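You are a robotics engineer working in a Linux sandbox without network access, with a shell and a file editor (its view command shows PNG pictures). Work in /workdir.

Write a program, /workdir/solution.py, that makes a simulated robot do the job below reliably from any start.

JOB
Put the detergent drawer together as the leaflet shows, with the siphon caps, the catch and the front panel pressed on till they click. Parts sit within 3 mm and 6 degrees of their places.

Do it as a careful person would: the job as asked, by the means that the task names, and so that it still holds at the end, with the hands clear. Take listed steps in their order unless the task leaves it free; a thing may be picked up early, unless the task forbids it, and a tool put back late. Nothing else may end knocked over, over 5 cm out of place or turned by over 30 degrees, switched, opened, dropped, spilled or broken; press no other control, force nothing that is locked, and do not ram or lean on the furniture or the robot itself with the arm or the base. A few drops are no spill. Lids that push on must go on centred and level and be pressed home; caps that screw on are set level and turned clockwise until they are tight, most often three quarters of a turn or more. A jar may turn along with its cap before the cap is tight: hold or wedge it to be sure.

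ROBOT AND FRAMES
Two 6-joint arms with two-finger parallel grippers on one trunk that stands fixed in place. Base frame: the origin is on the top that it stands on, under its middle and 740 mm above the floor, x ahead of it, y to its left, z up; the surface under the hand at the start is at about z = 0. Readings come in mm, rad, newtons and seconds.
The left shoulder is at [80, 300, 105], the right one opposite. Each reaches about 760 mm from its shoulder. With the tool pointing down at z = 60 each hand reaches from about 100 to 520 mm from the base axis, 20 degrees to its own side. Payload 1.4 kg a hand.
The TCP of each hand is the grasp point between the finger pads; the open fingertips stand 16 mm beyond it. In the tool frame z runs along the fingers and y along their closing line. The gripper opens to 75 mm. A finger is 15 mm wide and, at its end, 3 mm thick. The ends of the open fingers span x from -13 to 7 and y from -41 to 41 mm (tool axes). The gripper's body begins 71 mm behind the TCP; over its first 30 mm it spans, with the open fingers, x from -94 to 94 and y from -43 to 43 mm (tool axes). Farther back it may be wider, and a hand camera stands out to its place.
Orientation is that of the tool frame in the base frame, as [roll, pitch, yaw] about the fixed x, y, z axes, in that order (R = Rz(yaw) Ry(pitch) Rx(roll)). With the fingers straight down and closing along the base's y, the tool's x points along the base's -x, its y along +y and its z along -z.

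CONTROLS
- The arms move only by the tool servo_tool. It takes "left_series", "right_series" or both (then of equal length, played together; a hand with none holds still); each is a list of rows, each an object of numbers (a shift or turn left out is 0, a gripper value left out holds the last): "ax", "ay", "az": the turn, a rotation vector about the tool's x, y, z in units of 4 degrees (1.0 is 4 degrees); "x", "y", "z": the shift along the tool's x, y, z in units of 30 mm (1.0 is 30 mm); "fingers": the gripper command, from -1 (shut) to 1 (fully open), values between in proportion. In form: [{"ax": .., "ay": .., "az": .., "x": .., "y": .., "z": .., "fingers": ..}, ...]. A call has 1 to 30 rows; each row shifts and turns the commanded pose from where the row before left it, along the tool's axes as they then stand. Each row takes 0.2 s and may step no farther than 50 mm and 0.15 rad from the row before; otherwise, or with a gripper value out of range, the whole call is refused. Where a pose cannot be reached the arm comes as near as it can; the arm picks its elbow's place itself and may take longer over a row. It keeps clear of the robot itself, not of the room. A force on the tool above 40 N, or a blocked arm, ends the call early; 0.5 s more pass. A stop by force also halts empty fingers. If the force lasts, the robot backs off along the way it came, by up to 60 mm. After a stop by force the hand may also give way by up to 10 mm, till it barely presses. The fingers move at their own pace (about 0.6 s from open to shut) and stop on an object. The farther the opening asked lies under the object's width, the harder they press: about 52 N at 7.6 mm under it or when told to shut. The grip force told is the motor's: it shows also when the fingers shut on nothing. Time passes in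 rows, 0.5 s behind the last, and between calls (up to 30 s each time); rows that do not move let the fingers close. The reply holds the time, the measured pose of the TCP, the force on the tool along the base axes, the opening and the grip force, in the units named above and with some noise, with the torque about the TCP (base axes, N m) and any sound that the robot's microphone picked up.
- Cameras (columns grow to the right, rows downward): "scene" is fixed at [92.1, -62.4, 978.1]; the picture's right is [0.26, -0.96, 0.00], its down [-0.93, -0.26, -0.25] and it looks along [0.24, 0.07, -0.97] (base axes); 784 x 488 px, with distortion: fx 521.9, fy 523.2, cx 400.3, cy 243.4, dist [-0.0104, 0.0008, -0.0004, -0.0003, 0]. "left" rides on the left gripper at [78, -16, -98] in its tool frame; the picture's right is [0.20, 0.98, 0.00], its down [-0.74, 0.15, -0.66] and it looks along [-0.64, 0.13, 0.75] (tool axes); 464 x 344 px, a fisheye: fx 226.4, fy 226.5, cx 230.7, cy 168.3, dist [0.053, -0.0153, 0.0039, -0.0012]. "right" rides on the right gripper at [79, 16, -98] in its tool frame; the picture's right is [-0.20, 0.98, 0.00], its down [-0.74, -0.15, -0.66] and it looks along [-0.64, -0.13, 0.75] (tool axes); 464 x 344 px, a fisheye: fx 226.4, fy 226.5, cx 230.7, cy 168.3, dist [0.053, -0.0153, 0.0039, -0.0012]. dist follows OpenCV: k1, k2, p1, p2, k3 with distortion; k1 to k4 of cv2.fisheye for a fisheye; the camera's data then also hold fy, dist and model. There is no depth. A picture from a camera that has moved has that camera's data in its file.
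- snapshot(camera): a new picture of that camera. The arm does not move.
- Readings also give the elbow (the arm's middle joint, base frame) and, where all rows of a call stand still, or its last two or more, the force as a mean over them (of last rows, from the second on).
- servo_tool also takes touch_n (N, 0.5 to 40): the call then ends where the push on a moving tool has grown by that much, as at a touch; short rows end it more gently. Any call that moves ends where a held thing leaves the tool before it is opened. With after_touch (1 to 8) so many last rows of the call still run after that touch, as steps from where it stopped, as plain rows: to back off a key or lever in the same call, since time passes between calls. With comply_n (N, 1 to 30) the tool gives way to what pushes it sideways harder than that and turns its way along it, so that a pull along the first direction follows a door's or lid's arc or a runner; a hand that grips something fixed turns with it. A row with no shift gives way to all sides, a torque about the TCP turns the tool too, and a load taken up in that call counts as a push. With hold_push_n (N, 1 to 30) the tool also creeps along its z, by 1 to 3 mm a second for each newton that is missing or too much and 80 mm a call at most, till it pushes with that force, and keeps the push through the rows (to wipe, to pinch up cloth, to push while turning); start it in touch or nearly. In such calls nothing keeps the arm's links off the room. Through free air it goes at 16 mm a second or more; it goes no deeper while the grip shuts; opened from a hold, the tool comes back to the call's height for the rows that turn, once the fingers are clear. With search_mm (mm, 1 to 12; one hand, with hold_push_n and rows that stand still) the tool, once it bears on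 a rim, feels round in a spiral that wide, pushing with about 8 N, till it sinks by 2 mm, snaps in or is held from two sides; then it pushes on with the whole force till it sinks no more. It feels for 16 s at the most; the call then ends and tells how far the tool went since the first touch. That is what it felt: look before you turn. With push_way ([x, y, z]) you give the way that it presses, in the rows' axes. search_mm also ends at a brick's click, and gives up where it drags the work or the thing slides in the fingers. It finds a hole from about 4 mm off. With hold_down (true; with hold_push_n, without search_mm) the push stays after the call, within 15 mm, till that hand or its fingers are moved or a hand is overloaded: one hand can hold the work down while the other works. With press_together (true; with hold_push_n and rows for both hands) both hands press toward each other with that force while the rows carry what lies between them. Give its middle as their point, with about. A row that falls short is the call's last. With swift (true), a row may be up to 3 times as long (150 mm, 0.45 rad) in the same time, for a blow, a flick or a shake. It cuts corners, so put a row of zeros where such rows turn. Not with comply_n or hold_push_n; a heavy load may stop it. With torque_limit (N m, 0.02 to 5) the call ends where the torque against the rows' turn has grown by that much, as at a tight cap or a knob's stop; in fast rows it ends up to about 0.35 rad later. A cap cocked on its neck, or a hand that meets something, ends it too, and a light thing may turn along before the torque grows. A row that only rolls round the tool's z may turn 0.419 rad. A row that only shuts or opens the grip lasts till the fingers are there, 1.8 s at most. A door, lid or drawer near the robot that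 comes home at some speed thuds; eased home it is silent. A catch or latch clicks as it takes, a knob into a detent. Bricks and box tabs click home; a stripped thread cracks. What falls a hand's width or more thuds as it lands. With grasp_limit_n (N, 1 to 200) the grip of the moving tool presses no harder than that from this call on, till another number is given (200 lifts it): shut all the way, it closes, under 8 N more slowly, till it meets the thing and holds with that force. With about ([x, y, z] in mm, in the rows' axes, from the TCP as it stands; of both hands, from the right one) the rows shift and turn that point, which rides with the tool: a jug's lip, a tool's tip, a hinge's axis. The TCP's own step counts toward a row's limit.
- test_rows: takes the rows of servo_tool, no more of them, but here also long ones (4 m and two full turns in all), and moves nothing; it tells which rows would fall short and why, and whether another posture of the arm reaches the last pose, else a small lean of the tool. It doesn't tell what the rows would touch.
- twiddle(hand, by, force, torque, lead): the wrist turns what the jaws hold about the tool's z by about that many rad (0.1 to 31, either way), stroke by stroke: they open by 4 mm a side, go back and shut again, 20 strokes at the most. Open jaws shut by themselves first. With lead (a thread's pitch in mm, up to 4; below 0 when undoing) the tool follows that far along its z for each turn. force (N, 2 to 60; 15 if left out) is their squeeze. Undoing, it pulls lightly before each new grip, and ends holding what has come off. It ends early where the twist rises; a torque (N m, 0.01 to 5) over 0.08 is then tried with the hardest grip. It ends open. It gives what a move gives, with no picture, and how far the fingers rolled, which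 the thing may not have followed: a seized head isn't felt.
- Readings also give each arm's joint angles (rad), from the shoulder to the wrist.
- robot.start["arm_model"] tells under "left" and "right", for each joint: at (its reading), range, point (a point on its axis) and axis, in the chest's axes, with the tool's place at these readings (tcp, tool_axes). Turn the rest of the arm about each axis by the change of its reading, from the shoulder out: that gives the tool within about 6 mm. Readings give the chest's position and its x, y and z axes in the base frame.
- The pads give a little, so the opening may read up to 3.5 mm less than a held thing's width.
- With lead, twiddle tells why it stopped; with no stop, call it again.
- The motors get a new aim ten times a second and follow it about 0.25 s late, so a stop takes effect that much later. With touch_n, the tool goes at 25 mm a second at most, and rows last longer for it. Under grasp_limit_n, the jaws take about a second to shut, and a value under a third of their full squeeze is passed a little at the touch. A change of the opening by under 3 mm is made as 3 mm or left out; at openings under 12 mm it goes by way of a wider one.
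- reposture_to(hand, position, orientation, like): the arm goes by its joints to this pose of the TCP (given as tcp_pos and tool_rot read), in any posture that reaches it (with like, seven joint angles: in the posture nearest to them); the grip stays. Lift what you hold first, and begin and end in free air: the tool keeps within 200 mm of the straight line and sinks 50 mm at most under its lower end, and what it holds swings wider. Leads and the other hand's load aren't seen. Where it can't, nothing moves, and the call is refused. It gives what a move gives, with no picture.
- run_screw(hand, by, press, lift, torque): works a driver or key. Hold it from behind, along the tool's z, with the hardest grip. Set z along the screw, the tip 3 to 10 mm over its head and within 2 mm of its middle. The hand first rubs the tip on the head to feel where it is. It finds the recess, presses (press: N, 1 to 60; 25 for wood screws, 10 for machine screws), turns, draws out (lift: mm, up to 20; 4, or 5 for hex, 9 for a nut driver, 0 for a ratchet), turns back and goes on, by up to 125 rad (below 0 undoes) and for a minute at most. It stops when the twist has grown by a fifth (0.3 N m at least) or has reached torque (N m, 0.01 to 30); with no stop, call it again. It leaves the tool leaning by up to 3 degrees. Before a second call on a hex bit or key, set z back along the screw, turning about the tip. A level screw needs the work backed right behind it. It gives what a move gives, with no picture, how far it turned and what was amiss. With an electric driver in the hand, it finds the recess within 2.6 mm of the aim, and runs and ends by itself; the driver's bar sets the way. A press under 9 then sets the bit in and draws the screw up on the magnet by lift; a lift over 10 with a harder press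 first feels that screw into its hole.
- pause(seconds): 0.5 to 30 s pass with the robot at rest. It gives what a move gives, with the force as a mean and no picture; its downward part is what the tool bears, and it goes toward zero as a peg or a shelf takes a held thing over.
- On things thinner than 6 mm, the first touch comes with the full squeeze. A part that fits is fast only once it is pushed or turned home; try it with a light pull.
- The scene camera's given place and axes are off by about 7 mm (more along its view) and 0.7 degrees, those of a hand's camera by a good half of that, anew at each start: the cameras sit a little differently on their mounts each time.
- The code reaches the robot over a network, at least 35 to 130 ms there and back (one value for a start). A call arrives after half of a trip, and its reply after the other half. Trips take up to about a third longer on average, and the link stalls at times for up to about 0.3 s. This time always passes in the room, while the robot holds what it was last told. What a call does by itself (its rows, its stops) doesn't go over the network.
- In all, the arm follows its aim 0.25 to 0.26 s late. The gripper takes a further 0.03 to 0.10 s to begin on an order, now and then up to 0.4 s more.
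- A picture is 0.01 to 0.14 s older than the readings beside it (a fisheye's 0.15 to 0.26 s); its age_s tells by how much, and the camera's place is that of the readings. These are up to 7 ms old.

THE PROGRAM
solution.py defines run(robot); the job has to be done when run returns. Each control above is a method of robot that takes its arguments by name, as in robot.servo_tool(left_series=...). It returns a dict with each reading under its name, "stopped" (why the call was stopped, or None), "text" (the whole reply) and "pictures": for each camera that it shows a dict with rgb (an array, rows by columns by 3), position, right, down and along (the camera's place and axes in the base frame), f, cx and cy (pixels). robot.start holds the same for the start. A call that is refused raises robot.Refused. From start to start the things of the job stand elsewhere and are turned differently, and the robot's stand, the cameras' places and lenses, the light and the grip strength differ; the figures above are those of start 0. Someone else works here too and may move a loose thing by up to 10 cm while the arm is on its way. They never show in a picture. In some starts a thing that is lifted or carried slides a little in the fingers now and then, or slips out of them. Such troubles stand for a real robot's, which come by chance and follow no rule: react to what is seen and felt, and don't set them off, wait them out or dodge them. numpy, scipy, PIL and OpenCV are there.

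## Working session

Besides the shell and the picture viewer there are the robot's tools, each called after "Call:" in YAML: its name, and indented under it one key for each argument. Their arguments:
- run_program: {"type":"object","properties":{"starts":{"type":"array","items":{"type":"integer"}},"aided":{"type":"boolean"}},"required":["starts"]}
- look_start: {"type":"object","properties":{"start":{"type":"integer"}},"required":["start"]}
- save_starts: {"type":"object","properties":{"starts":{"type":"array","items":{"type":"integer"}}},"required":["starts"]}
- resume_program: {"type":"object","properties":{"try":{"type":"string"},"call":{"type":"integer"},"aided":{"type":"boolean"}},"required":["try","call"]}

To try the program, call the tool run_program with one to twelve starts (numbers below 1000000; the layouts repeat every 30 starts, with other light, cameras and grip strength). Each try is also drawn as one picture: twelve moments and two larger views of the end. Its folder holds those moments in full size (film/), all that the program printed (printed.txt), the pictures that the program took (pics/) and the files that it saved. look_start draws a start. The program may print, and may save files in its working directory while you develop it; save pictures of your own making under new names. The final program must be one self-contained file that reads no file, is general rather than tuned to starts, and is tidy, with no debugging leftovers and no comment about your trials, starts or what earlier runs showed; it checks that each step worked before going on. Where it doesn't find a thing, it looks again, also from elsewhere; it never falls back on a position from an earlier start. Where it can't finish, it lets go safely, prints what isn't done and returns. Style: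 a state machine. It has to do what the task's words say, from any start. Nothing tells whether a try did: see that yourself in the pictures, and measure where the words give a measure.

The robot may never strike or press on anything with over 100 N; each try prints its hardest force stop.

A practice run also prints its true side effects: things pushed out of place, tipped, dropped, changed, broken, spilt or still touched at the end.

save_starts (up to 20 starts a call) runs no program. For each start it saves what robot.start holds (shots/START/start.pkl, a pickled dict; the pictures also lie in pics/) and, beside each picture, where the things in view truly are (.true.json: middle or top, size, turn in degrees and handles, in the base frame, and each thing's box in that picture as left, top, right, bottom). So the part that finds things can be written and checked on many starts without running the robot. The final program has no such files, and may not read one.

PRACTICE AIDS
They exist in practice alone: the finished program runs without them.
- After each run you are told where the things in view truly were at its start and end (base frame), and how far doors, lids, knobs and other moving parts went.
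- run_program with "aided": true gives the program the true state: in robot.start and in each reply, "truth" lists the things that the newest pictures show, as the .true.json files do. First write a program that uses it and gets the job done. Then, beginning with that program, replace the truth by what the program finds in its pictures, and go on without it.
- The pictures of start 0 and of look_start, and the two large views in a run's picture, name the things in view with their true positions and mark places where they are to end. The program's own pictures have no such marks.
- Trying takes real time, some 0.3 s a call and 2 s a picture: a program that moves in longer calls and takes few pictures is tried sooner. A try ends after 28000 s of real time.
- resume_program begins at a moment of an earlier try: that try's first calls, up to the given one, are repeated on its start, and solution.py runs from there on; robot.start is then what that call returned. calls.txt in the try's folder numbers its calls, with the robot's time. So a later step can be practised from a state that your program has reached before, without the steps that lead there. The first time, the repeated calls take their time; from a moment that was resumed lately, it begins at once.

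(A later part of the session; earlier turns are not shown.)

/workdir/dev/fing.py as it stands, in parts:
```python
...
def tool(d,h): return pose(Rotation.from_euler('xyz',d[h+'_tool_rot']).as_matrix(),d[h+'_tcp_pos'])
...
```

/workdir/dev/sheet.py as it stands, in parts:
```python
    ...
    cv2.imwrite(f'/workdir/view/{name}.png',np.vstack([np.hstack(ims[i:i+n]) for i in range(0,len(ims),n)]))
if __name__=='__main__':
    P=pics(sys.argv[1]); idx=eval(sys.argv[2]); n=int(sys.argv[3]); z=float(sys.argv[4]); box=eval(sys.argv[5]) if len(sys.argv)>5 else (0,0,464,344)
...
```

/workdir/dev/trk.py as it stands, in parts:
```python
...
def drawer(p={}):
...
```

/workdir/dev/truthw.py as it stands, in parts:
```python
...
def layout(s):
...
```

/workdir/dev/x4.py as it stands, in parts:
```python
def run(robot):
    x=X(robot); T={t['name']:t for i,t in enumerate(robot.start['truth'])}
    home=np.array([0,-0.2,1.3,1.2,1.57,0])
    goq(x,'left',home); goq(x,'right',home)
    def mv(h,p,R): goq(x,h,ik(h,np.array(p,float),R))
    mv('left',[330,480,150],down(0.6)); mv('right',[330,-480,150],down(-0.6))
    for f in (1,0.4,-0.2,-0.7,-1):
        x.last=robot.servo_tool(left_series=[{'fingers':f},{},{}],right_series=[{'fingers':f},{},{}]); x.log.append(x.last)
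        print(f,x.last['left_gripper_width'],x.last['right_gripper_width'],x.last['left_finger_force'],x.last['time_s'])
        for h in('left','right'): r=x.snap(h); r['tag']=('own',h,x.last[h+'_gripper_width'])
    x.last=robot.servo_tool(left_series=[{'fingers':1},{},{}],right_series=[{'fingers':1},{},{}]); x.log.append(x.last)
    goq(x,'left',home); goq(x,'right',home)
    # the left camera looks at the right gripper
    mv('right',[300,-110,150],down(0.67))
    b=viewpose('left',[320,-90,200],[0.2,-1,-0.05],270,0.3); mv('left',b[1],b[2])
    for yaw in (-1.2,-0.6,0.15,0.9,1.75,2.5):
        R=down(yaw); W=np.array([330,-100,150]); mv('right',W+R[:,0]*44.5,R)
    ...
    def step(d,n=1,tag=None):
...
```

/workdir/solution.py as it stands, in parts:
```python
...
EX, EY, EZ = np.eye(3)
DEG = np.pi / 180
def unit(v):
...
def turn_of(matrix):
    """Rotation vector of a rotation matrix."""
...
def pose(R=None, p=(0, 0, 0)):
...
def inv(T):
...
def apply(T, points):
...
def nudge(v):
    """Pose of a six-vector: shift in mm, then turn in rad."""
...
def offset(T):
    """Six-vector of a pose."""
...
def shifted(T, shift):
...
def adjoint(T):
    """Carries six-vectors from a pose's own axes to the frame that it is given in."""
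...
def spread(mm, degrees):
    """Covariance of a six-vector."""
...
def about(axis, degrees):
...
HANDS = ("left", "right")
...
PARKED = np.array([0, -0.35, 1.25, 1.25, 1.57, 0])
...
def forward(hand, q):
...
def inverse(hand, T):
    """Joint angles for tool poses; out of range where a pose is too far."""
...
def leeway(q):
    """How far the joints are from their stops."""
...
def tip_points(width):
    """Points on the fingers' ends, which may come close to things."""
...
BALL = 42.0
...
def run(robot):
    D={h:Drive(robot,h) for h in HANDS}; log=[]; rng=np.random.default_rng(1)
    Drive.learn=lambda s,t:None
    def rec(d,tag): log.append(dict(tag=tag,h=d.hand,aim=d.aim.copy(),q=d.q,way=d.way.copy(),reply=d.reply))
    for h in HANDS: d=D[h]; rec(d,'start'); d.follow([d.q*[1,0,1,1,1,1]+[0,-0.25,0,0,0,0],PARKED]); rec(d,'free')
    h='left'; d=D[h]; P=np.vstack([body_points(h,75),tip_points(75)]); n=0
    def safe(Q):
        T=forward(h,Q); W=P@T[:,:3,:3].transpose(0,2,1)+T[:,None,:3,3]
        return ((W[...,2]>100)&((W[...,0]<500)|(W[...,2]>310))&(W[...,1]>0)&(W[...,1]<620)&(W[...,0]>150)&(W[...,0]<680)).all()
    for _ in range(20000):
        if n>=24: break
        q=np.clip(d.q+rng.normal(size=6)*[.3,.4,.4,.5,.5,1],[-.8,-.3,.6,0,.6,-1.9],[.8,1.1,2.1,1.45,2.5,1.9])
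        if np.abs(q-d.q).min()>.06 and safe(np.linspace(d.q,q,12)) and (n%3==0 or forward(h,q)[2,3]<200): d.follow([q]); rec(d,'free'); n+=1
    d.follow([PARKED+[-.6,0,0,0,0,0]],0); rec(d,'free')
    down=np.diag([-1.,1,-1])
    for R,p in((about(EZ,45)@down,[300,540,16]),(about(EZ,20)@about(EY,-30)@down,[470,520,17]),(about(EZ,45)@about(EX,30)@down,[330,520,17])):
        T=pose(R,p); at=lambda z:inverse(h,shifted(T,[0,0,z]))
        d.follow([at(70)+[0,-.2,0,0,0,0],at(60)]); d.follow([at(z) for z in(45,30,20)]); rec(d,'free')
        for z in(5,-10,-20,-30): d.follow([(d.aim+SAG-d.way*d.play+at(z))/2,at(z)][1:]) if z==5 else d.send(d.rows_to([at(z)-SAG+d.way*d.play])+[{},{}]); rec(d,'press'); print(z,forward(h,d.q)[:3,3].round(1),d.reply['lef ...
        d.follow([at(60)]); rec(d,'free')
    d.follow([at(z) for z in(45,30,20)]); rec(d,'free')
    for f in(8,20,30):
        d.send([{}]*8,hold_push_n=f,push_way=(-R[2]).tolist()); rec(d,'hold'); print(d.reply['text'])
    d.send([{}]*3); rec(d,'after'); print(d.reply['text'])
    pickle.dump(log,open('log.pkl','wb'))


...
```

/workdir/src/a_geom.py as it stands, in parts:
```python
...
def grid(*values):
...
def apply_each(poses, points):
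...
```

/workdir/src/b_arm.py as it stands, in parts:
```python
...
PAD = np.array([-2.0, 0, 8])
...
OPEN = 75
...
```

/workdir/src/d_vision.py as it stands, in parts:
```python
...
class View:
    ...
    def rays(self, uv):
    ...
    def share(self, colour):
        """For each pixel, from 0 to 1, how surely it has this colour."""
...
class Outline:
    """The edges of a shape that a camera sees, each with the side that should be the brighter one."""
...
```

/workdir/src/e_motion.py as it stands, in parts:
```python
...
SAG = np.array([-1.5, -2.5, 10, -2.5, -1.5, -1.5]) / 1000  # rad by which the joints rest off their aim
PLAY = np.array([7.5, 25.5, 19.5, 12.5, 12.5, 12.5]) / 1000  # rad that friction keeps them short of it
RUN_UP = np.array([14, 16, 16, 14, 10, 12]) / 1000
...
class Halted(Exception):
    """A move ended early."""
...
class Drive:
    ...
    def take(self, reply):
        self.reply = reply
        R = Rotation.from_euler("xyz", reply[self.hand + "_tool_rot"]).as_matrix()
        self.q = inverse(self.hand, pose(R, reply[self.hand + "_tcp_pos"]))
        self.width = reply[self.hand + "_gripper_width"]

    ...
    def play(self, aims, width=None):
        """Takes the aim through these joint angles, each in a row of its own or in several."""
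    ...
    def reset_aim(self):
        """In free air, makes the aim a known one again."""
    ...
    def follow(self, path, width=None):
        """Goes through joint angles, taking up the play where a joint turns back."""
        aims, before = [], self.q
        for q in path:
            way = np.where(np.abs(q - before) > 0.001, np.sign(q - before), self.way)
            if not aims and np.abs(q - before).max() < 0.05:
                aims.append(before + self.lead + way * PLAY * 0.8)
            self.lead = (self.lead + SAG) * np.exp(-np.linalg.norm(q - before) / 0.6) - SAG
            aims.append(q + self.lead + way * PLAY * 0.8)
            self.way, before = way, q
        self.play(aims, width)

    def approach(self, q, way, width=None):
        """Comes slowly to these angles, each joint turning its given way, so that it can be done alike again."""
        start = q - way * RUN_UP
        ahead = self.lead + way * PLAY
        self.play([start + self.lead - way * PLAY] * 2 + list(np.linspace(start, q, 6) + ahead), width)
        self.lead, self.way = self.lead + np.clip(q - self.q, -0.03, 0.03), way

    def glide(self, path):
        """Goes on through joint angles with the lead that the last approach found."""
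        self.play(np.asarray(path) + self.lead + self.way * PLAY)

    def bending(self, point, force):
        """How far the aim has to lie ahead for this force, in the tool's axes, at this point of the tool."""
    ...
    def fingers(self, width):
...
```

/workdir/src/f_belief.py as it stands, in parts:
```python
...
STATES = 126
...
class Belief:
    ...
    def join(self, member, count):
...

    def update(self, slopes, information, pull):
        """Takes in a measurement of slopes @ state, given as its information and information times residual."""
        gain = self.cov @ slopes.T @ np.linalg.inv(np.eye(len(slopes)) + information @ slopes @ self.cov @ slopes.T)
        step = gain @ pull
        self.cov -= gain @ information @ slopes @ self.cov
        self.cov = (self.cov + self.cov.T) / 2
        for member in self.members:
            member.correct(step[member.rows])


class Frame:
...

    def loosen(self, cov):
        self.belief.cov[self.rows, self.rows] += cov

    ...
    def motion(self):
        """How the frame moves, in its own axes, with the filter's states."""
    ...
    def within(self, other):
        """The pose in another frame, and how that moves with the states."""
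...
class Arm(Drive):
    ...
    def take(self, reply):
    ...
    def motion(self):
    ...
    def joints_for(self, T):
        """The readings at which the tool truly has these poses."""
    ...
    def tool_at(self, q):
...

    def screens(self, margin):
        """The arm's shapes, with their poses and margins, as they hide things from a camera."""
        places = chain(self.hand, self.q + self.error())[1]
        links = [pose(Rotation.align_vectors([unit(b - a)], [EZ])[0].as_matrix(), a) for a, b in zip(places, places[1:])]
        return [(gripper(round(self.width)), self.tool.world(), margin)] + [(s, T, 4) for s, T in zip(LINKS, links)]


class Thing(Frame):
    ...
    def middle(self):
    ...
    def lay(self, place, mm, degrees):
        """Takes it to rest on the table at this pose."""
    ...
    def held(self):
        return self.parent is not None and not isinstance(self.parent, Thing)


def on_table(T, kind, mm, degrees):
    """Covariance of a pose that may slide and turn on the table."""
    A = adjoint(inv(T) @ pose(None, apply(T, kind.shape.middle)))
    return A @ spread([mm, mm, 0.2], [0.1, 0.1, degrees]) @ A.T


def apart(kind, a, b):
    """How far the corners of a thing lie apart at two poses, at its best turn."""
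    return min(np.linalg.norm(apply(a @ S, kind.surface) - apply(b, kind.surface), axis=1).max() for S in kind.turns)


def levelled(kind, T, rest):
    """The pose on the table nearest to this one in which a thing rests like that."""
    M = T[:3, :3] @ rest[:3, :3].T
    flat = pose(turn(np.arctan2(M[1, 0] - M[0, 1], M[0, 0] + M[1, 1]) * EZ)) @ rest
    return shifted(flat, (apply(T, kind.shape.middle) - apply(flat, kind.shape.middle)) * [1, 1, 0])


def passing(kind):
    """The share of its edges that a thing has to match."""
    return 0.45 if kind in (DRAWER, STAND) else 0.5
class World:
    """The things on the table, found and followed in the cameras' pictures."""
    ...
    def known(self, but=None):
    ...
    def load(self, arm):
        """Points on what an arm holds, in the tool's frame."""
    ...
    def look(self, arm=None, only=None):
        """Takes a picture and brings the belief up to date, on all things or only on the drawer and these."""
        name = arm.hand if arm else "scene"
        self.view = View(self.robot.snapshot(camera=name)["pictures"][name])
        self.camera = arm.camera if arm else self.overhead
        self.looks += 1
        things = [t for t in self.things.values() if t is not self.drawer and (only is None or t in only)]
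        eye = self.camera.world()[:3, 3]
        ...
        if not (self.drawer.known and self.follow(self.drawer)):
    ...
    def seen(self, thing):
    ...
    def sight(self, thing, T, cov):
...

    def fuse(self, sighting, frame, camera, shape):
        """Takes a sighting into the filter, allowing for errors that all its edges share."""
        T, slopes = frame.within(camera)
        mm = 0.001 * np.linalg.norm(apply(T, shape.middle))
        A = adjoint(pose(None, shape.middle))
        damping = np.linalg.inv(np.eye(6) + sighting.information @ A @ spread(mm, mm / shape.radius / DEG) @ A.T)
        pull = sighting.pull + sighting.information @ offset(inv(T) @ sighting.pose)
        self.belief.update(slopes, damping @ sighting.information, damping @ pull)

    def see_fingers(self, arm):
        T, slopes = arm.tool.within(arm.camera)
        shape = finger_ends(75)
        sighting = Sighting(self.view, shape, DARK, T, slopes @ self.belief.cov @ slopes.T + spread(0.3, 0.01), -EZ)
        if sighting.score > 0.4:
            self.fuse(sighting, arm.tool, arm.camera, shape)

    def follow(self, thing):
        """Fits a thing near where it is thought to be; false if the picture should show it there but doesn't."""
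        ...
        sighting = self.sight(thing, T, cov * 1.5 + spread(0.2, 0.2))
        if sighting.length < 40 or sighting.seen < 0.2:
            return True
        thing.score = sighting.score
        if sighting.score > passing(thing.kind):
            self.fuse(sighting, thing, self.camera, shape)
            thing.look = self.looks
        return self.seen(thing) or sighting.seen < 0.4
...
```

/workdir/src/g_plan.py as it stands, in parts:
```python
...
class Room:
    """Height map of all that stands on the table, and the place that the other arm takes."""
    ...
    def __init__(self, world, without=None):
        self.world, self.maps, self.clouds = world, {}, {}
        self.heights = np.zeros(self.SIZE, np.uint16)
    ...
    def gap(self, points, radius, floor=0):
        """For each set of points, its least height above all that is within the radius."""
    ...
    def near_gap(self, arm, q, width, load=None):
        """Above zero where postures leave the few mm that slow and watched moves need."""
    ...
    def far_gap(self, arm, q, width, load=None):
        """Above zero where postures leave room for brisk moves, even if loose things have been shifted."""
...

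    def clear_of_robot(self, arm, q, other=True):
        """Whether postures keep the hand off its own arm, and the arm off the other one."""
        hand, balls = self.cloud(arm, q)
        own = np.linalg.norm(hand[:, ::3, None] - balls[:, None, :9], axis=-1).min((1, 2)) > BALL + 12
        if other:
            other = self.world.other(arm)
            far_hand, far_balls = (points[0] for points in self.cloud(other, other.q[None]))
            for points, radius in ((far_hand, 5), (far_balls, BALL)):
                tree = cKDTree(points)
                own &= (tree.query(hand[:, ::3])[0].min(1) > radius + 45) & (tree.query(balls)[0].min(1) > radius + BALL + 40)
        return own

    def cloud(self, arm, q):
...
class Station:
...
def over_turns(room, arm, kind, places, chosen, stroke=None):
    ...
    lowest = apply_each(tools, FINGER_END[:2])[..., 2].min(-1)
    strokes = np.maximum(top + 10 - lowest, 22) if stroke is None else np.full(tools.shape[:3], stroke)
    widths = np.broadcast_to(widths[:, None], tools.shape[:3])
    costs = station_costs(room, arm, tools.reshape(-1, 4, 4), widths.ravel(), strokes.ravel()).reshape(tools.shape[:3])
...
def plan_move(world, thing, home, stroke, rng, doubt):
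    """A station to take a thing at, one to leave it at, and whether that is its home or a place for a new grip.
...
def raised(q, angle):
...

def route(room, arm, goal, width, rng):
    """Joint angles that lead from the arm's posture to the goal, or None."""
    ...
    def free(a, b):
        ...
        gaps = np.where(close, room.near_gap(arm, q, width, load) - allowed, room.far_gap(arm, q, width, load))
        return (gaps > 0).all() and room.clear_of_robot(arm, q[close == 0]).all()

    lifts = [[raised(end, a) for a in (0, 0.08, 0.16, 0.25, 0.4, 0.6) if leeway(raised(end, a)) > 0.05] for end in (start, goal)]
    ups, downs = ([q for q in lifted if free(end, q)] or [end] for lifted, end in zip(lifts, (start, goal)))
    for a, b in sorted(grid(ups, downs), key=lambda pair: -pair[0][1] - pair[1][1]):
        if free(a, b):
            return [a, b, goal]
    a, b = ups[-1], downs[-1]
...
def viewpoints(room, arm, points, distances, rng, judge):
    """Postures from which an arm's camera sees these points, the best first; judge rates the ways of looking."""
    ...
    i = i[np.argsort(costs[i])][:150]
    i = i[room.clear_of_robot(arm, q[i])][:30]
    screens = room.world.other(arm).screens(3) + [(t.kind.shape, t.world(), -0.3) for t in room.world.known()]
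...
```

```bash
cd /workdir; python3 - <<'E'
p='src/g_plan.py'; s=open(p).read()
s=s.replace('''    strokes = np.maximum(top + 10 - lowest, 22) if stroke is None else np.full(tools.shape[:3], stroke)
''','''    lowest = np.minimum(lowest - top, room.gap(apply_each(tools, tip_points(30)[::16]), 12))
    strokes = np.maximum(9 - lowest, 20) if stroke is None else np.full(tools.shape[:3], stroke)
''')
s=s.replace('''def clear_of_robot(self, arm, q, other=True):
        """Whether postures keep the hand off its own arm, and the arm off the other one."""
        hand, balls = self.cloud(arm, q)
        own = np.linalg.norm(hand[:, ::3, None] - balls[:, None, :9], axis=-1).min((1, 2)) > BALL + 12
        if other:
            other = self.world.other(arm)
            far_hand, far_balls = (points[0] for points in self.cloud(other, other.q[None]))
            for points, radius in ((far_hand, 5), (far_balls, BALL)):
                tree = cKDTree(points)
                own &= (tree.query(hand[:, ::3])[0].min(1) > radius + 45) & (tree.query(balls)[0].min(1) > radius + BALL + 40)
        return own
''','''def clear_of_robot(self, arm, q, margin=40):
        """Whether postures keep the hand off its own arm, and the arm off the other one."""
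        hand, balls = self.cloud(arm, q)
        clear = np.linalg.norm(hand[:, ::3, None] - balls[:, None, :9], axis=-1).min((1, 2)) > BALL + 12
        other = self.world.other(arm)
        for points, radius in zip(self.cloud(other, other.q[None]), (5, BALL)):
            tree = cKDTree(points[0])
            clear &= np.minimum(tree.query(hand[:, ::3])[0].min(1), tree.query(balls)[0].min(1) - BALL) > radius + margin
        return clear
''').replace("room.clear_of_robot(arm, q[i])][:30]","room.clear_of_robot(arm, q[i], 70)][:30]").replace("self.world, self.maps, self.clouds = world, {}, {}","self.world, self.maps = world, {}")
s=s.replace('''def route(room''','''def ladder(room, arm, T, width):
    """Postures that lead up from a tool pose, straight as far as the arm can, until there is room for brisk moves."""
    steps, straight = [arm.joints_for(T)], True
    for height in (4, *range(12, 150, 12)):
        q = arm.joints_for(shifted(T, height * EZ))
        straight = straight and leeway(q) > 0.03
        steps.append(q if straight else raised(steps[-1], 0.03))
        if room.far_gap(arm, steps[-1], width, room.world.load(arm)) > 0:
            break
    return steps


def route(room''')
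s=s.replace("room.clear_of_robot(arm, q[close == 0]).all()","room.clear_of_robot(arm, q, 40 * (not close.all())).all()")
s=s.replace("for a in (0, 0.08, 0.16, 0.25, 0.4, 0.6) if leeway(raised(end, a)) > 0.05]","for a in (0, 0.1, 0.2, 0.35, 0.55) if leeway(raised(end, a)) > 0.02]")
s=s.replace("""        if free(a, b):
            return [a, b, goal]""","""        if free(a, b):
            return [a, b, goal]""")
open(p,'w').write(s)

p='src/e_motion.py'; s=open(p).read()
a=s.index("    def approach"); b=s.index("    def glide")
s=s[:a]+'''    def approach(self, q, run_up):
        """Comes slowly to these angles over a run-up for each joint, so that it can be done alike again."""
        way = np.sign(run_up)
        self.play([q - run_up + self.lead - way * PLAY] * 2 + list(np.linspace(q - run_up, q, 6) + self.lead + way * PLAY))
        self.lead, self.way = self.lead + np.clip(q - self.q, -0.03, 0.03), way

'''+s[b:]
s=s.replace('''        for q in path:
            way =''','''        for q in path:
            if np.abs(q - before).max() < 1e-9 and aims:
                continue
            way =''')
open(p,'w').write(s)

p='src/f_belief.py'; s=open(p).read()
s=s.replace('''    def loosen(self, cov):''','''    def move_to(self, parent):
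        """Hands the frame over to another parent, where it is."""
        self.pose, slopes = self.within(parent) if parent else (self.world(), self.motion())
        self.parent = parent
        self.belief.transform(self.rows, slopes)

    def loosen(self, cov):''')
s=s.replace('''    def update(self, slopes, information, pull):''','''    def transform(self, rows, slopes):
        """Replaces some states by sums of all."""
        self.cov[rows] = slopes @ self.cov
        self.cov[:, rows] = self.cov @ slopes.T

    def update(self, slopes, information, pull):''')
s=s.replace('''    def screens(self, margin):''','''    def run_up(self, T):
        """Joint steps over which the tool comes down to this pose, each long enough to take up the gears' slack."""
        q = self.joints_for(T)
        for height in (8, 12, 16, 20):
            down = (self.joints_for(shifted(T, -4 * EZ)) - q) * height / 4
            steps = np.where(down < 0, -1, 1) * np.maximum(np.abs(down), RUN_UP)
            if self.tool_at(q - steps)[2, 3] > T[2, 3] + 6:
                break
        return steps

    def screens(self, margin):''')
s=s.replace('''        return self.parent is not None and not isinstance(self.parent, Thing)
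''','''        return self.parent is not None and not isinstance(self.parent, Thing)

    def unsettle(self, mm, degrees):
        """Allows that it has slid: in the fingers, in its seat or on the table."""
        if self.held():
            A = adjoint(inv(self.pose) @ pose(None, PAD))
            self.loosen(A @ spread(mm * np.array([1, 0.1, 1]), degrees * np.array([0.3, 1, 0.3])) @ A.T)
        else:
            self.loosen(spread(mm, degrees) if self.parent else on_table(self.world(), self.kind, mm, degrees, 0))

    def pinch(self, arm, grasp):
        """Takes it into the fingers, which centre it and turn it to their faces."""
        self.move_to(arm.tool)
        point, normal = apply(grasp, PAD), self.pose[:3, :3] @ grasp[:3, 1]
        squared = pose(Rotation.align_vectors([EY], [normal])[0].as_matrix() @ self.pose[:3, :3])
        self.pose = shifted(squared, apply(self.pose, point) * [1, 0, 1] - apply(squared, point))
        A = adjoint(inv(self.pose) @ pose(None, PAD))
        slopes = np.zeros((6, STATES))
        slopes[:, self.rows] = A @ np.diag([1, 0, 1, 0, 1, 0]) @ np.linalg.inv(A)
        self.belief.transform(self.rows, slopes)
        self.loosen(A @ spread([0.7, 0.4, 0.7], [1, 1.5, 1]) @ A.T)
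        self.handled, self.fitted = True, False
''')
s=s.replace('''def on_table(T, kind, mm, degrees):''','''def on_table(T, kind, mm, degrees, uneven=1):''').replace("spread([mm, mm, 0.2], [0.1, 0.1, degrees])","spread([mm, mm, 0.2 * uneven], [0.1 * uneven, 0.1 * uneven, degrees])")
a=s.index("    def fuse("); b=s.index("    def see_fingers")
s=s[:a]+'''    def fuse(self, sighting, frame, camera, shape):
        """Takes a sighting into the filter, allowing for errors that all its edges share."""
        T, slopes = frame.within(camera)
        mm = 0.001 * np.linalg.norm(apply(T, shape.middle))
        A = adjoint(pose(None, shape.middle))
        damping = np.linalg.inv(np.eye(6) + sighting.information @ A @ spread(mm, mm / shape.radius / DEG) @ A.T)
        information = damping @ sighting.information
        pull = damping @ (sighting.pull + sighting.information @ offset(inv(T) @ sighting.pose))
        expected = information + information @ slopes @ self.belief.cov @ slopes.T @ information
        self.surprise = pull @ np.linalg.solve(expected + 1e-6 * np.diag(np.diag(expected)) + 1e-9 * np.eye(6), pull)
        if isinstance(frame, Thing) and self.surprise > 30:
            frame.unsettle(3, 100 / shape.radius)
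        self.belief.update(slopes, information, pull)

'''+s[b:]
s=s.replace('''        if sighting.length < 40 or sighting.seen < 0.2:
            return True
        thing.score = sighting.score
''','''        if sighting.length < 40 or sighting.seen < 0.2:
            return True
        if sighting.score < 0.6 and (thing.parent or thing.handled):
            sighting = max(sighting, self.sight(thing, T, cov + spread(3, 5)), key=lambda s: s.score)
        thing.score = sighting.score
''')
open(p,'w').write(s)
E
cat > src/h_job.py <<'E'
# ---------------------------------------------------------------- the job

class Step:
    """A part, what it goes into, its place there, and how high above that it begins to engage."""

    def __init__(self, part, host, home, entry, clicks=False):
        self.part, self.host, self.home, self.entry, self.clicks = part, host, pose(None, home), entry, clicks


STEPS = [Step("panel", "drawer", (0, -121, 0), 46, True),
         Step("catch", "drawer", (36.45, 92.2, 30), 16, True),
         Step("gate", "drawer", (-29.5, 65.3, FLOOR), 43),
         Step("basket", "drawer", (-29.5, -76.5, FLOOR), 43),
         Step("bleach cup", "drawer", (36.5, 26.7, FLOOR), 43),
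         Step("softener cup", "drawer", (36.5, -61.5, FLOOR), 43),
         Step("first cap", "bleach cup", (0, 0, 3), 43, True),
         Step("second cap", "softener cup", (0, 0, 3), 43, True)]

OVER_OWN_SIDE = np.array([-0.70, -0.25, 1.95, 1.2, 0.7, 1.8])
OVER_MIDDLE = np.array([0.63, 0, 1.4, 1.3, 1.32, 1.45])
ASIDE = PARKED - 0.6 * np.eye(6)[0]
HOVER = 3.5
TRIES = 10


class Job:
    """The state machine: each state is a method that returns the next one."""

    def __init__(self, robot):
        self.world, self.rng = World(robot), np.random.default_rng(0)
        self.steps, self.undone = list(STEPS), []
        self.step = self.part = self.host = self.arm = None
        self.tries = self.failures = 0

    def run(self):
        state = self.survey
        while state:
            try:
                state = state()
            except Halted as reason:
                print("halted:", reason)
                self.failures += 1
                state = self.recover if self.failures < 3 * TRIES else None
        for name in self.undone + [step.part for step in self.steps]:
            print("not done:", name)

    # -- moves that the states share

    def go(self, arm, goal, width=None):
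        """Takes an arm to a posture, over all that is in the way."""
        if not arm.aim_known:
            arm.reset_aim()
        path = route(Room(self.world), arm, goal, OPEN if self.world.load(arm) is None else round(arm.width), self.rng)
        if path is None:
            raise Halted("no way for the %s arm" % arm.hand)
        arm.follow(path, width)

    def park(self, arm):
        if np.abs(arm.q - ASIDE).max() > 0.1:
            self.go(arm, ASIDE, 0)

    def rise(self, arm):
        arm.follow(ladder(Room(self.world), arm, arm.tool.world(), round(arm.width))[1:])

    def view(self, arms, points, distances=(200, 300), judge=lambda rays: rays[:, 2]):
        """Brings the camera of one of these arms to see the points; returns that arm, or None."""
        room = Room(self.world)
        views = [(cost, q, arm) for arm in arms for cost, q in viewpoints(room, arm, points, distances, self.rng, judge)]
        for _, q, arm in sorted(views, key=lambda view: view[0]):
            path = route(room, arm, q, OPEN, self.rng)
            if path is not None:
                arm.follow(path, 0)
                return arm

    def around(self, point):
        return [t for t in self.world.things.values() if t is self.part or np.linalg.norm((t.middle() - point)[:2]) < 150 + t.kind.shape.radius]

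    def come_down(self, goal, height, watched, tolerance, helper=None):
        """Brings the tool to this height over its goal, looking and correcting; tells whether that came close enough."""
        arm = self.arm
        run_up = arm.run_up(shifted(goal(), height * EZ))
        for _ in range(6):
            arm.approach(arm.joints_for(shifted(goal(), height * EZ)), run_up)
            for camera in (arm, helper) if helper else (arm,):
                self.world.look(camera, watched)
            self.miss = self.off_goal(goal(), height)
            if self.miss < tolerance:
                return True
        return self.miss < 2 * tolerance

    def off_goal(self, goal, height):
        """How far the fingertips, or the foot of what they hold, are from being straight over their goal."""
        corners = self.part.kind.shape.hull.corners
        points = apply(self.part.pose, corners[corners[:, 2] < 1]) if self.part.held() else tip_points(20)[::8]
        gaps = apply(self.arm.tool.world(), points) - apply(goal, points) - height * EZ
        return np.linalg.norm(gaps * [1, 1, 0.3], axis=1).max()

    def sink(self, distance, step):
        """Lowers the tool in a straight line; returns how far it went."""
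        arm, start = self.arm, self.arm.tool.world()
        path = np.array([arm.joints_for(shifted(start, -d * EZ)) for d in np.linspace(0, distance, int(distance / step) + 2)[1:]])
        arm.play(path + arm.aim - arm.q if arm.way.any() else path)
        return start[2, 3] - arm.tool.world()[2, 3]

    def height_over(self, goal):
        return apply(self.arm.tool.world(), PAD)[2] - apply(goal, PAD)[2]

    def holds(self):
        return self.leave.width - 5 < self.arm.width < self.leave.width + 3

    def place(self):
        """Where the part is to be left."""
        return self.host.world() @ self.seat if self.final else self.leave.place

    def tool_at_place(self):
        return self.place() @ inv(self.part.pose)

    # -- the states

    def survey(self):
        """Looks over the table from both hands and from above."""
        world = self.world
        for arm in world.arms:
            arm.follow([raised(arm.q, arm.q[1] + 0.25), OVER_OWN_SIDE], 0)
        for camera in (None, *world.arms):
            world.look(camera)
        for arm in world.arms:
            arm.follow([OVER_MIDDLE])
            world.look(arm)
            arm.follow([ASIDE])
        world.look()
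        return self.search

    def search(self):
        """Looks from elsewhere for what is missing."""
        world = self.world
        wanted = [self.part] if self.part else list(world.things.values())
        spots = np.array(grid((160, 420), (-450, -150, 150, 450), [20])) + self.rng.normal(size=(8, 3)) * [30, 30, 0]
        if self.part:
            spots = np.vstack([self.part.middle() * [1, 1, 0] + 20 * EZ] * 2 + [spots])
            spots = spots[np.argsort(np.linalg.norm(spots - spots[0], axis=1))]
        for spot in spots:
            if all(thing.known for thing in wanted):
                break
            arm = self.view(world.arms, spot[None], (300, 400))
            if arm:
                world.look(arm)
                self.park(arm)
            world.look()
        return self.plan if self.part else self.next_step

    def next_step(self):
        if not self.steps:
            return self.finish
        self.step, self.tries = self.steps[0], 0
        self.part, self.host = self.world.things[self.step.part], self.world.things[self.step.host]
        return self.plan if self.host.known and (self.host.fitted or self.host is self.world.drawer) else self.give_up

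    def give_up(self):
        self.undone.append(self.steps.pop(0).part)
        return self.next_step

    def plan(self):
        """Chooses the arm and the grip, and whether the part has to be set down for a new grip."""
        self.tries += 1
        if self.tries > TRIES:
            return self.give_up
        if not self.part.known:
            return self.search
        stroke = self.step.entry + HOVER + 8
        plan = plan_move(self.world, self.part, self.host.world() @ self.step.home, stroke, self.rng, 0.3 * max(self.tries - 3, 0))
        if plan is None:
            return self.inspect
        self.take, self.leave, self.final = plan
        self.arm, self.seat = self.take.arm, inv(self.host.world()) @ self.leave.place
        self.grasp = inv(self.part.world()) @ self.take.place @ self.take.grasp
        return self.reach

    def inspect(self):
        """Has a closer look at the part."""
        arm = self.view(self.world.arms, apply(self.part.world(), self.part.kind.surface))
        self.world.look(arm)
        return self.plan

    def reach(self):
        """Goes over the part and makes sure that it is still there."""
        world, arm, part = self.world, self.arm, self.part
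        self.park(world.other(arm))
        before = part.world()
        self.go(arm, ladder(Room(world), arm, before @ self.grasp, OPEN)[-1], OPEN)
        world.look(arm, self.around(part.middle()))
        if not world.seen(part):
            return self.inspect if part.known else self.search
        if apart(part.kind, before, part.world()) > 12:
            return self.plan
        return self.grip

    def grip(self):
        """Comes down round the part, shuts the fingers and lifts it."""
        world, arm, part, room = self.world, self.arm, self.part, Room(self.world)

        def goal():
            return part.world() @ self.grasp

        width = self.opening(room, goal(), self.take.width)
        if width is None:
            return self.plan
        above = ladder(room, arm, shifted(goal(), (self.take.stroke + 6) * EZ), width)
        arm.follow(above[::-2] + above[:1], width)
        if not self.come_down(goal, self.take.stroke, [part], 1.2):
            self.rise(arm)
            return self.plan
        self.sink(self.height_over(goal()) - 0.5, 5)
        world.look(arm, [part])
        if self.height_over(goal()) > 0.8:
            self.sink(self.height_over(goal()), 1)
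        arm.fingers(max(self.take.width - 8, 0))
        part.pinch(arm, self.grasp)
        if not self.holds():
            return self.recover
        self.rise(arm)
        return self.carry

    def opening(self, room, tool, width):
        """The widest useful opening that fits at a tool pose."""
        q = self.arm.joints_for(tool)
        gaps = {min(width + more, OPEN): room.near_gap(self.arm, q, min(width + more, OPEN)) for more in (20, 14, 10, 7)}
        return next((w for w, gap in gaps.items() if gap > min(max(gaps.values()) - 0.1, 0) and gap > -2), None)

    def carry(self):
        """Takes the part over its place."""
        world, arm, part = self.world, self.arm, self.part
        world.look(arm, [part])
        if not self.holds():
            return self.recover
        self.go(arm, ladder(Room(world), arm, self.tool_at_place(), round(arm.width))[-1])
        part.unsettle(0.5, 1)
        world.look(arm, self.around(self.place()[:3, 3]))
        if not self.holds():
            return self.recover
        return self.align if self.final else self.set_down

    def set_down(self):
        """Stands the part on the table."""
        arm = self.arm
        above = ladder(Room(self.world), arm, shifted(self.tool_at_place(), 22 * EZ), round(arm.width))
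        arm.follow(above[::-2] + above[:1])
        self.come_down(self.tool_at_place, 10, [self.part], 1.5)
        self.sink(self.height_over(self.tool_at_place()) + 1.5, 2)
        return self.release

    def align(self):
        """Brings the part just over its seat, watched by both hands' cameras."""
        world, arm, part = self.world, self.arm, self.part
        height = self.step.entry + HOVER
        above = ladder(Room(world), arm, shifted(self.tool_at_place(), (height + 12) * EZ), round(arm.width))
        arm.follow(above[::-2] + above[:1])
        own = unit((part.middle() - arm.camera.world()[:3, 3]) * [1, 1, 0])
        self.helper = self.view([world.other(arm)], apply(part.world(), part.kind.surface), (200, 330),
                                lambda rays: 2 * (rays @ own) ** 2 + 2 * (rays[:, 2] + 0.6) ** 2)
        self.come_down(self.tool_at_place, height, [part, self.host], 0.45, self.helper)
        return self.insert

    def insert(self):
        """Lowers the part into its seat."""
        depth = self.height_over(self.tool_at_place()) - self.step.entry + 7
        went = self.sink(depth, 1.5)
        self.world.drawer.unsettle(0.5, 0.3)
        if went < depth - 3.5:
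            self.tries += 1
            self.rise(self.arm)
            return self.align if self.tries < TRIES else self.release
        self.sink(self.height_over(self.tool_at_place()) + 2, 3)
        return self.press if self.step.clicks else self.release

    def press(self):
        """Pushes the part straight down until it clicks."""
        arm = self.arm
        arm.heard, rest, tool = "", arm.aim, arm.tool.world()
        point, down = apply(self.part.pose, self.part.kind.shape.middle), -tool[2, :3]
        sunk = arm.joints_for(shifted(tool, -EZ)) - arm.q
        force = 0
        for more in (8, 16, 23, 29, 34):
            arm.play([rest + f / 10 * sunk + arm.bending(point, f * down) for f in np.linspace(force, more, 4)[1:]])
            force = more
            if "click" in arm.heard:
                break
        arm.play([rest + arm.bending(point, f * down) for f in np.linspace(force, 0, 4)[1:]])
        return self.release

    def release(self):
        """Lets go and draws the hand up."""
        world, arm, part = self.world, self.arm, self.part
        if self.final:
            world.drawer.unsettle(1, 0.5)
            world.look(arm, [part])
            part.move_to(self.host)
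            part.unsettle(0.7, 1)
            part.fitted = True
        else:
            part.lay(levelled(part.kind, part.world(), max(part.kind.rests, key=lambda r: r[2, :3] @ part.world()[2, :3])), 3, 4)
        arm.fingers(self.opening(Room(world), arm.tool.world(), self.leave.width) or self.leave.width + 8)
        self.rise(arm)
        world.drawer.unsettle(0.5, 0.3)
        world.look(arm, [part])
        return self.check if self.final else self.plan

    def check(self):
        """Sees whether the part sits where it belongs."""
        world, part = self.world, self.part
        if self.helper:
            world.look(self.helper, [part])
        self.error = offset(inv(self.seat) @ part.pose)
        self.steps.pop(0)
        return self.next_step

    def recover(self):
        """After a halt or a lost grip: lets go, gets clear and finds out how things stand."""
        world = self.world
        for arm in world.arms:
            if self.part and self.part.parent is arm.tool:
                self.part.move_to(None)
                self.part.known = False
                arm.fingers(min(self.leave.width + 12, OPEN))
            self.rise(arm)
        return self.search

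    def finish(self):
        for arm in self.world.arms:
            self.park(arm)
        self.world.look()


def run(robot):
    Job(robot).run()
E
cat > dev/trace.py <<'E'


# ---- development only: tracing
import pickle as _pk, time as _tm, os as _os
_os.makedirs('ov', exist_ok=True)
_LOG = open('log.pkl', 'wb'); _FULL = open('trace.txt', 'w'); _N = [0, 0.0, _tm.process_time()]
np.set_printoptions(linewidth=200, suppress=True, precision=2)
def say(*a, loud=False):
    line = '[%d %.0fs] ' % (_N[0], _N[1]) + ' '.join(str(x) for x in a); _FULL.write(line + '\n'); _FULL.flush()
    if loud: print(line)
def six(v): return np.r_[v[:3], v[3:] / DEG].round(2)
class _Logged:
    def __init__(s, robot): s._r = robot; s.start, s.Refused = robot.start, robot.Refused; _pk.dump(('start', {}, robot.start), _LOG)
    def __getattr__(s, name):
        def call(**k):
            r = getattr(s._r, name)(**k); _N[0] += 1; _N[1] = r.get('time_s', _N[1]); _pk.dump((name, k, r), _LOG); _LOG.flush()
            if name != 'snapshot':
                extra = [l for l in r['text'].splitlines() if not l.startswith(('time_s', 'left', 'right', 'chest'))]
                h = k.get('hand') or ('left' if 'left_series' in k else 'right')
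                say('   ', name[:5], h[0], len(k.get(h + '_series', [])), 'rows', r[h + '_tcp_pos'], 'F', r[h + '_contact_force'], 'w', r[h + '_gripper_width'], r[h + '_finger_force'], r['stopped'] or '', *extra)
            return r
        return call
def _overlay(W, z=2):
    v = W.view; im = cv2.resize(v.rgb[:, :, ::-1], None, fx=z, fy=z, interpolation=cv2.INTER_CUBIC); back = inv(W.camera.world())
    for t in W.known():
        if W.seen(t) or t in _tried:
            try: o = Outline(v, t.kind.shape, t.kind.colour, back @ t.world(), t.world()[2, :3], [(a, back @ b, c) for a, b, c in W.screens(t, t.world())])
            except Exception: continue
            for u in o.uv: cv2.circle(im, tuple(int(a) for a in ((u + .5) * z - .5) * 16), 10, (0, 255, 0) if W.seen(t) else (0, 0, 255), -1, cv2.LINE_AA, 4)
    im = im[::-1, ::-1].copy() if v.fisheye else im
    cv2.putText(im, '%d' % _N[0], (5, 25), 0, 0.9, (0, 255, 255), 2); return im
_tried, _notes = [], []
def _wrap(cls, name, after):
    inner = getattr(cls, name)
    def outer(self, *a, **k):
        r = inner(self, *a, **k); after(self, r, *a, **k); return r
    outer.__name__ = name; setattr(cls, name, outer)
def _looked(W, r, arm=None, only=None):
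    say('  look', arm.hand if arm else 'scene', ' '.join(_notes), ' '.join('%s:MISS(%.2f)' % (t.name, t.score) for t in set(_tried) if not W.seen(t)), '| unknown:', *[t.name for t in W.things.values() if not t.known])
    if OVERLAYS: cv2.imwrite('ov/%04d.jpg' % _N[0], _overlay(W))
    del _tried[:], _notes[:]
OVERLAYS = globals().get('OVERLAYS', False)
_wrap(World, 'look', _looked)
_wrap(World, 'follow', lambda W, r, t: r or _tried.append(t))
_wrap(World, 'fuse', lambda W, r, s, f, c, sh: _notes.append('%s:%.2f/%.0f%%/x%.0f' % (getattr(f, 'name', 'fingers').split()[0], s.score, 100 * s.seen, W.surprise)))
def _off(J, r, goal, height):
    T = J.arm.tool.world(); g = shifted(goal, height * EZ); pt = apply(J.part.pose, [0, 0, 0]) if J.part.held() else PAD
    sl = J.part.within(J.host)[1] if J.part.held() else J.arm.tool.within(J.part)[1]
    say('  off %.2f' % r, (apply(T, pt) - apply(g, pt)).round(2), (turn_of(T[:3, :3] @ g[:3, :3].T) / DEG).round(2), 'sd', six(np.sqrt(np.diag(sl @ J.world.belief.cov @ sl.T))), 'lead', (J.arm.lead * 1000).round(), 'inhand', six(offset(J.part.pose @ J.grasp)) if J.part.held() else '')
_wrap(Job, 'off_goal', _off)
_wrap(Job, 'sink', lambda J, r, d, s: say('  sink %.1f went %.1f' % (d, r), 'vs seat', six(offset(inv(J.place()) @ J.part.world())) if J.part.held() else ''))
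def _state(name):
    inner = getattr(Job, name)
    def outer(J):
        say(name, J.part.name if J.part else '', 'cpu %.0f' % (_tm.process_time() - _N[2]), loud=name in ('recover', 'search', 'inspect', 'give_up', 'finish'))
        r = inner(J)
        if name == 'plan' and r.__name__ == 'reach':
            tl = lambda st: '%+d' % round(np.degrees(np.arccos(-(st.place @ st.grasp)[2, 2])) * np.sign((st.place @ st.grasp)[2, 0] + 1e-9))
            say('plan', J.part.name, J.arm.hand, 'w', J.take.width, 'pad', apply(J.take.grasp, PAD).round(), tl(J.take), tl(J.leave), J.part.middle().round(), 'final' if J.final else J.leave.place[:3, 3].round(), loud=True)
        if name == 'check': say('checked', J.part.name, 'tries', J.tries, six(offset(inv(J.seat) @ J.part.pose)), J.arm.heard[:60], loud=True)
        return r
    outer.__name__ = name; setattr(Job, name, outer)
for _n, _f in list(vars(Job).items()):
    if callable(_f) and _f.__code__.co_argcount == 1 and _n not in ('run', 'holds', 'place', 'tool_at_place') and _f.__name__ == _n and _f.__code__.co_name != 'outer' and _f.__code__.co_firstlineno >= Job.survey.__code__.co_firstlineno * (Job.survey.__code__.co_name != 'outer'): _state(_n)
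_plain_run = run
def run(robot): _plain_run(_Logged(robot))
E
cat > dev/build.sh <<'E'
#!/bin/bash
# build.sh [extra python lines]: development build
cd /workdir; cat src/*.py > solution.py; echo -e "\n$1\n" >> solution.py; cat dev/trace.py dev/guard.py >> solution.py; python3 -m py_compile solution.py
E
chmod +x dev/build.sh
cat > dev/fake.py <<'E'
"kinematic stand-in with perfect sight, to test the logic on whole layouts"
from truthw import *
import re
class Fake:
    class Refused(Exception): pass
    def __init__(s,n):
        s.start=start(n); s.r=dict(s.start); s.rows=s.calls=s.pics=0
        s.T={h:pose(Rotation.from_euler('xyz',s.r[h+'_tool_rot']).as_matrix(),s.r[h+'_tcp_pos']) for h in HANDS}; s.q={h:inverse(h,s.T[h]) for h in HANDS}
    def put(s,h):
        T=forward(h,s.q[h]); s.r[h+'_tcp_pos']=T[:3,3].tolist(); s.r[h+'_tool_rot']=Rotation.from_matrix(T[:3,:3]).as_euler('xyz').tolist()
    def servo_tool(s,**k):
        s.r=dict(s.r,stopped=None,text='sound: click'); s.calls+=1
        for h in HANDS:
            for r in k.get(h+'_series',[]):
                v=np.array([r.get(a,0) for a in('x','y','z','ax','ay','az')])*np.r_[[30]*3,[4*DEG]*3]; assert np.linalg.norm(v[:3])<50 and np.linalg.norm(v[3:])<.15
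                s.T[h]=s.T[h]@nudge(v); s.rows+=1; a=inverse(h,s.T[h]); assert leeway(a)>-.01,a
                s.q[h]=np.clip(s.q[h],a+SAG-PLAY,a+SAG+PLAY)
                if 'fingers' in r:
                    w=(r['fingers']+1)*37.6; J=s.job
                    s.r[h+'_gripper_width']=max(w,J.take.width-1) if s.state=='grip' and J.arm.hand==h else w
            s.put(h)
        return s.r
def look(W,arm=None,only=None):
    W.looks+=1; W.robot.pics+=1
    for t in W.known(): t.look=W.looks
World.look=look
def simulate(n,verbose=False):
    f=Fake(n); J=Job(f); f.job=J; W=J.world; L=layout(n)
    if 'leaflet' not in L: L['leaflet']=pose(about(EZ,-90),[560,-300,0])
    for name,T in L.items():
        if name=='gate': W.gate.known=True
        else: W.things[name].lay(T,1,1)
    state=J.survey; out=[]; t=time.time()
    for i in range(400):
        if not state: break
        f.state=state.__name__
        if verbose: print(f.state,J.part and J.part.name,f.rows)
        if f.state in('inspect','search','recover','give_up') and J.part: out.append(f.state+':'+J.part.name)
        try: state=state()
        except Halted as e: out.append('HALT %s %s %s'%(f.state,J.part and J.part.name,e)); break
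        if f.state=='align' and not J.helper: out.append('nohelper:'+J.part.name)
    print(n,'rows',f.rows,'calls',f.calls,'pics',f.pics,'sim %.0f'%(f.rows*.2+f.calls*.6),'cpu %.0f'%(time.time()-t),*out,flush=True)
if __name__=='__main__':
    for n in eval(sys.argv[1]): simulate(n,len(sys.argv)>2)
E
cd dev; timeout 500 python3 fake.py 'range(6)'
```

```text
0 rows 432 calls 42 pics 27 sim 112 cpu 4 HALT carry catch no way for the right arm
1 rows 509 calls 53 pics 34 sim 134 cpu 3 HALT carry catch no way for the right armTraceback (most recent call last):
  File "/workdir/dev/fake.py", line 44, in <module>
    for n in eval(sys.argv[1]): simulate(n,len(sys.argv)>2)
                                ~~~~~~~~^^^^^^^^^^^^^^^^^^^
  File "/workdir/dev/fake.py", line 39, in simulate
    try: state=state()
               ~~~~~^^
  File "/workdir/src/h_job.py", line 236, in carry
    self.go(arm, ladder(Room(world), arm, self.tool_at_place(), round(arm.width))[-1])
    ~~~~~~~^^^^^^^^^^^^^^^^^^^^^^^^^^^^^^^^^^^^^^^^^^^^^^^^^^^^^^^^^^^^^^^^^^^^^^^^^^^
  File "/workdir/src/h_job.py", line 56, in go
    arm.follow(path, width)
    ~~~~~~~~~~^^^^^^^^^^^^^
  File "/workdir/src/e_motion.py", line 79, in follow
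    self.play(aims, width)
    ~~~~~~~~~^^^^^^^^^^^^^
  File "/workdir/src/e_motion.py", line 58, in play
    self.send(rows + [{}])
    ~~~~~~~~~^^^^^^^^^^^^^
  File "/workdir/src/e_motion.py", line 36, in send
    self.take(self.robot.servo_tool(**{self.hand + "_series": rows[i:i + 30]}, **options))
              ~~~~~~~~~~~~~~~~~~~~~^^^^^^^^^^^^^^^^^^^^^^^^^^^^^^^^^^^^^^^^^^^^^^^^^^^^^^
  File "/workdir/dev/fake.py", line 16, in servo_tool
    s.T[h]=s.T[h]@nudge(v); s.rows+=1; a=inverse(h,s.T[h]); assert leeway(a)>-.01,a
                                                                   ^^^^^^^^^^^^^^
AssertionError: [ 2.21 -0.6   1.7   3.02  1.56 -1.96]
```

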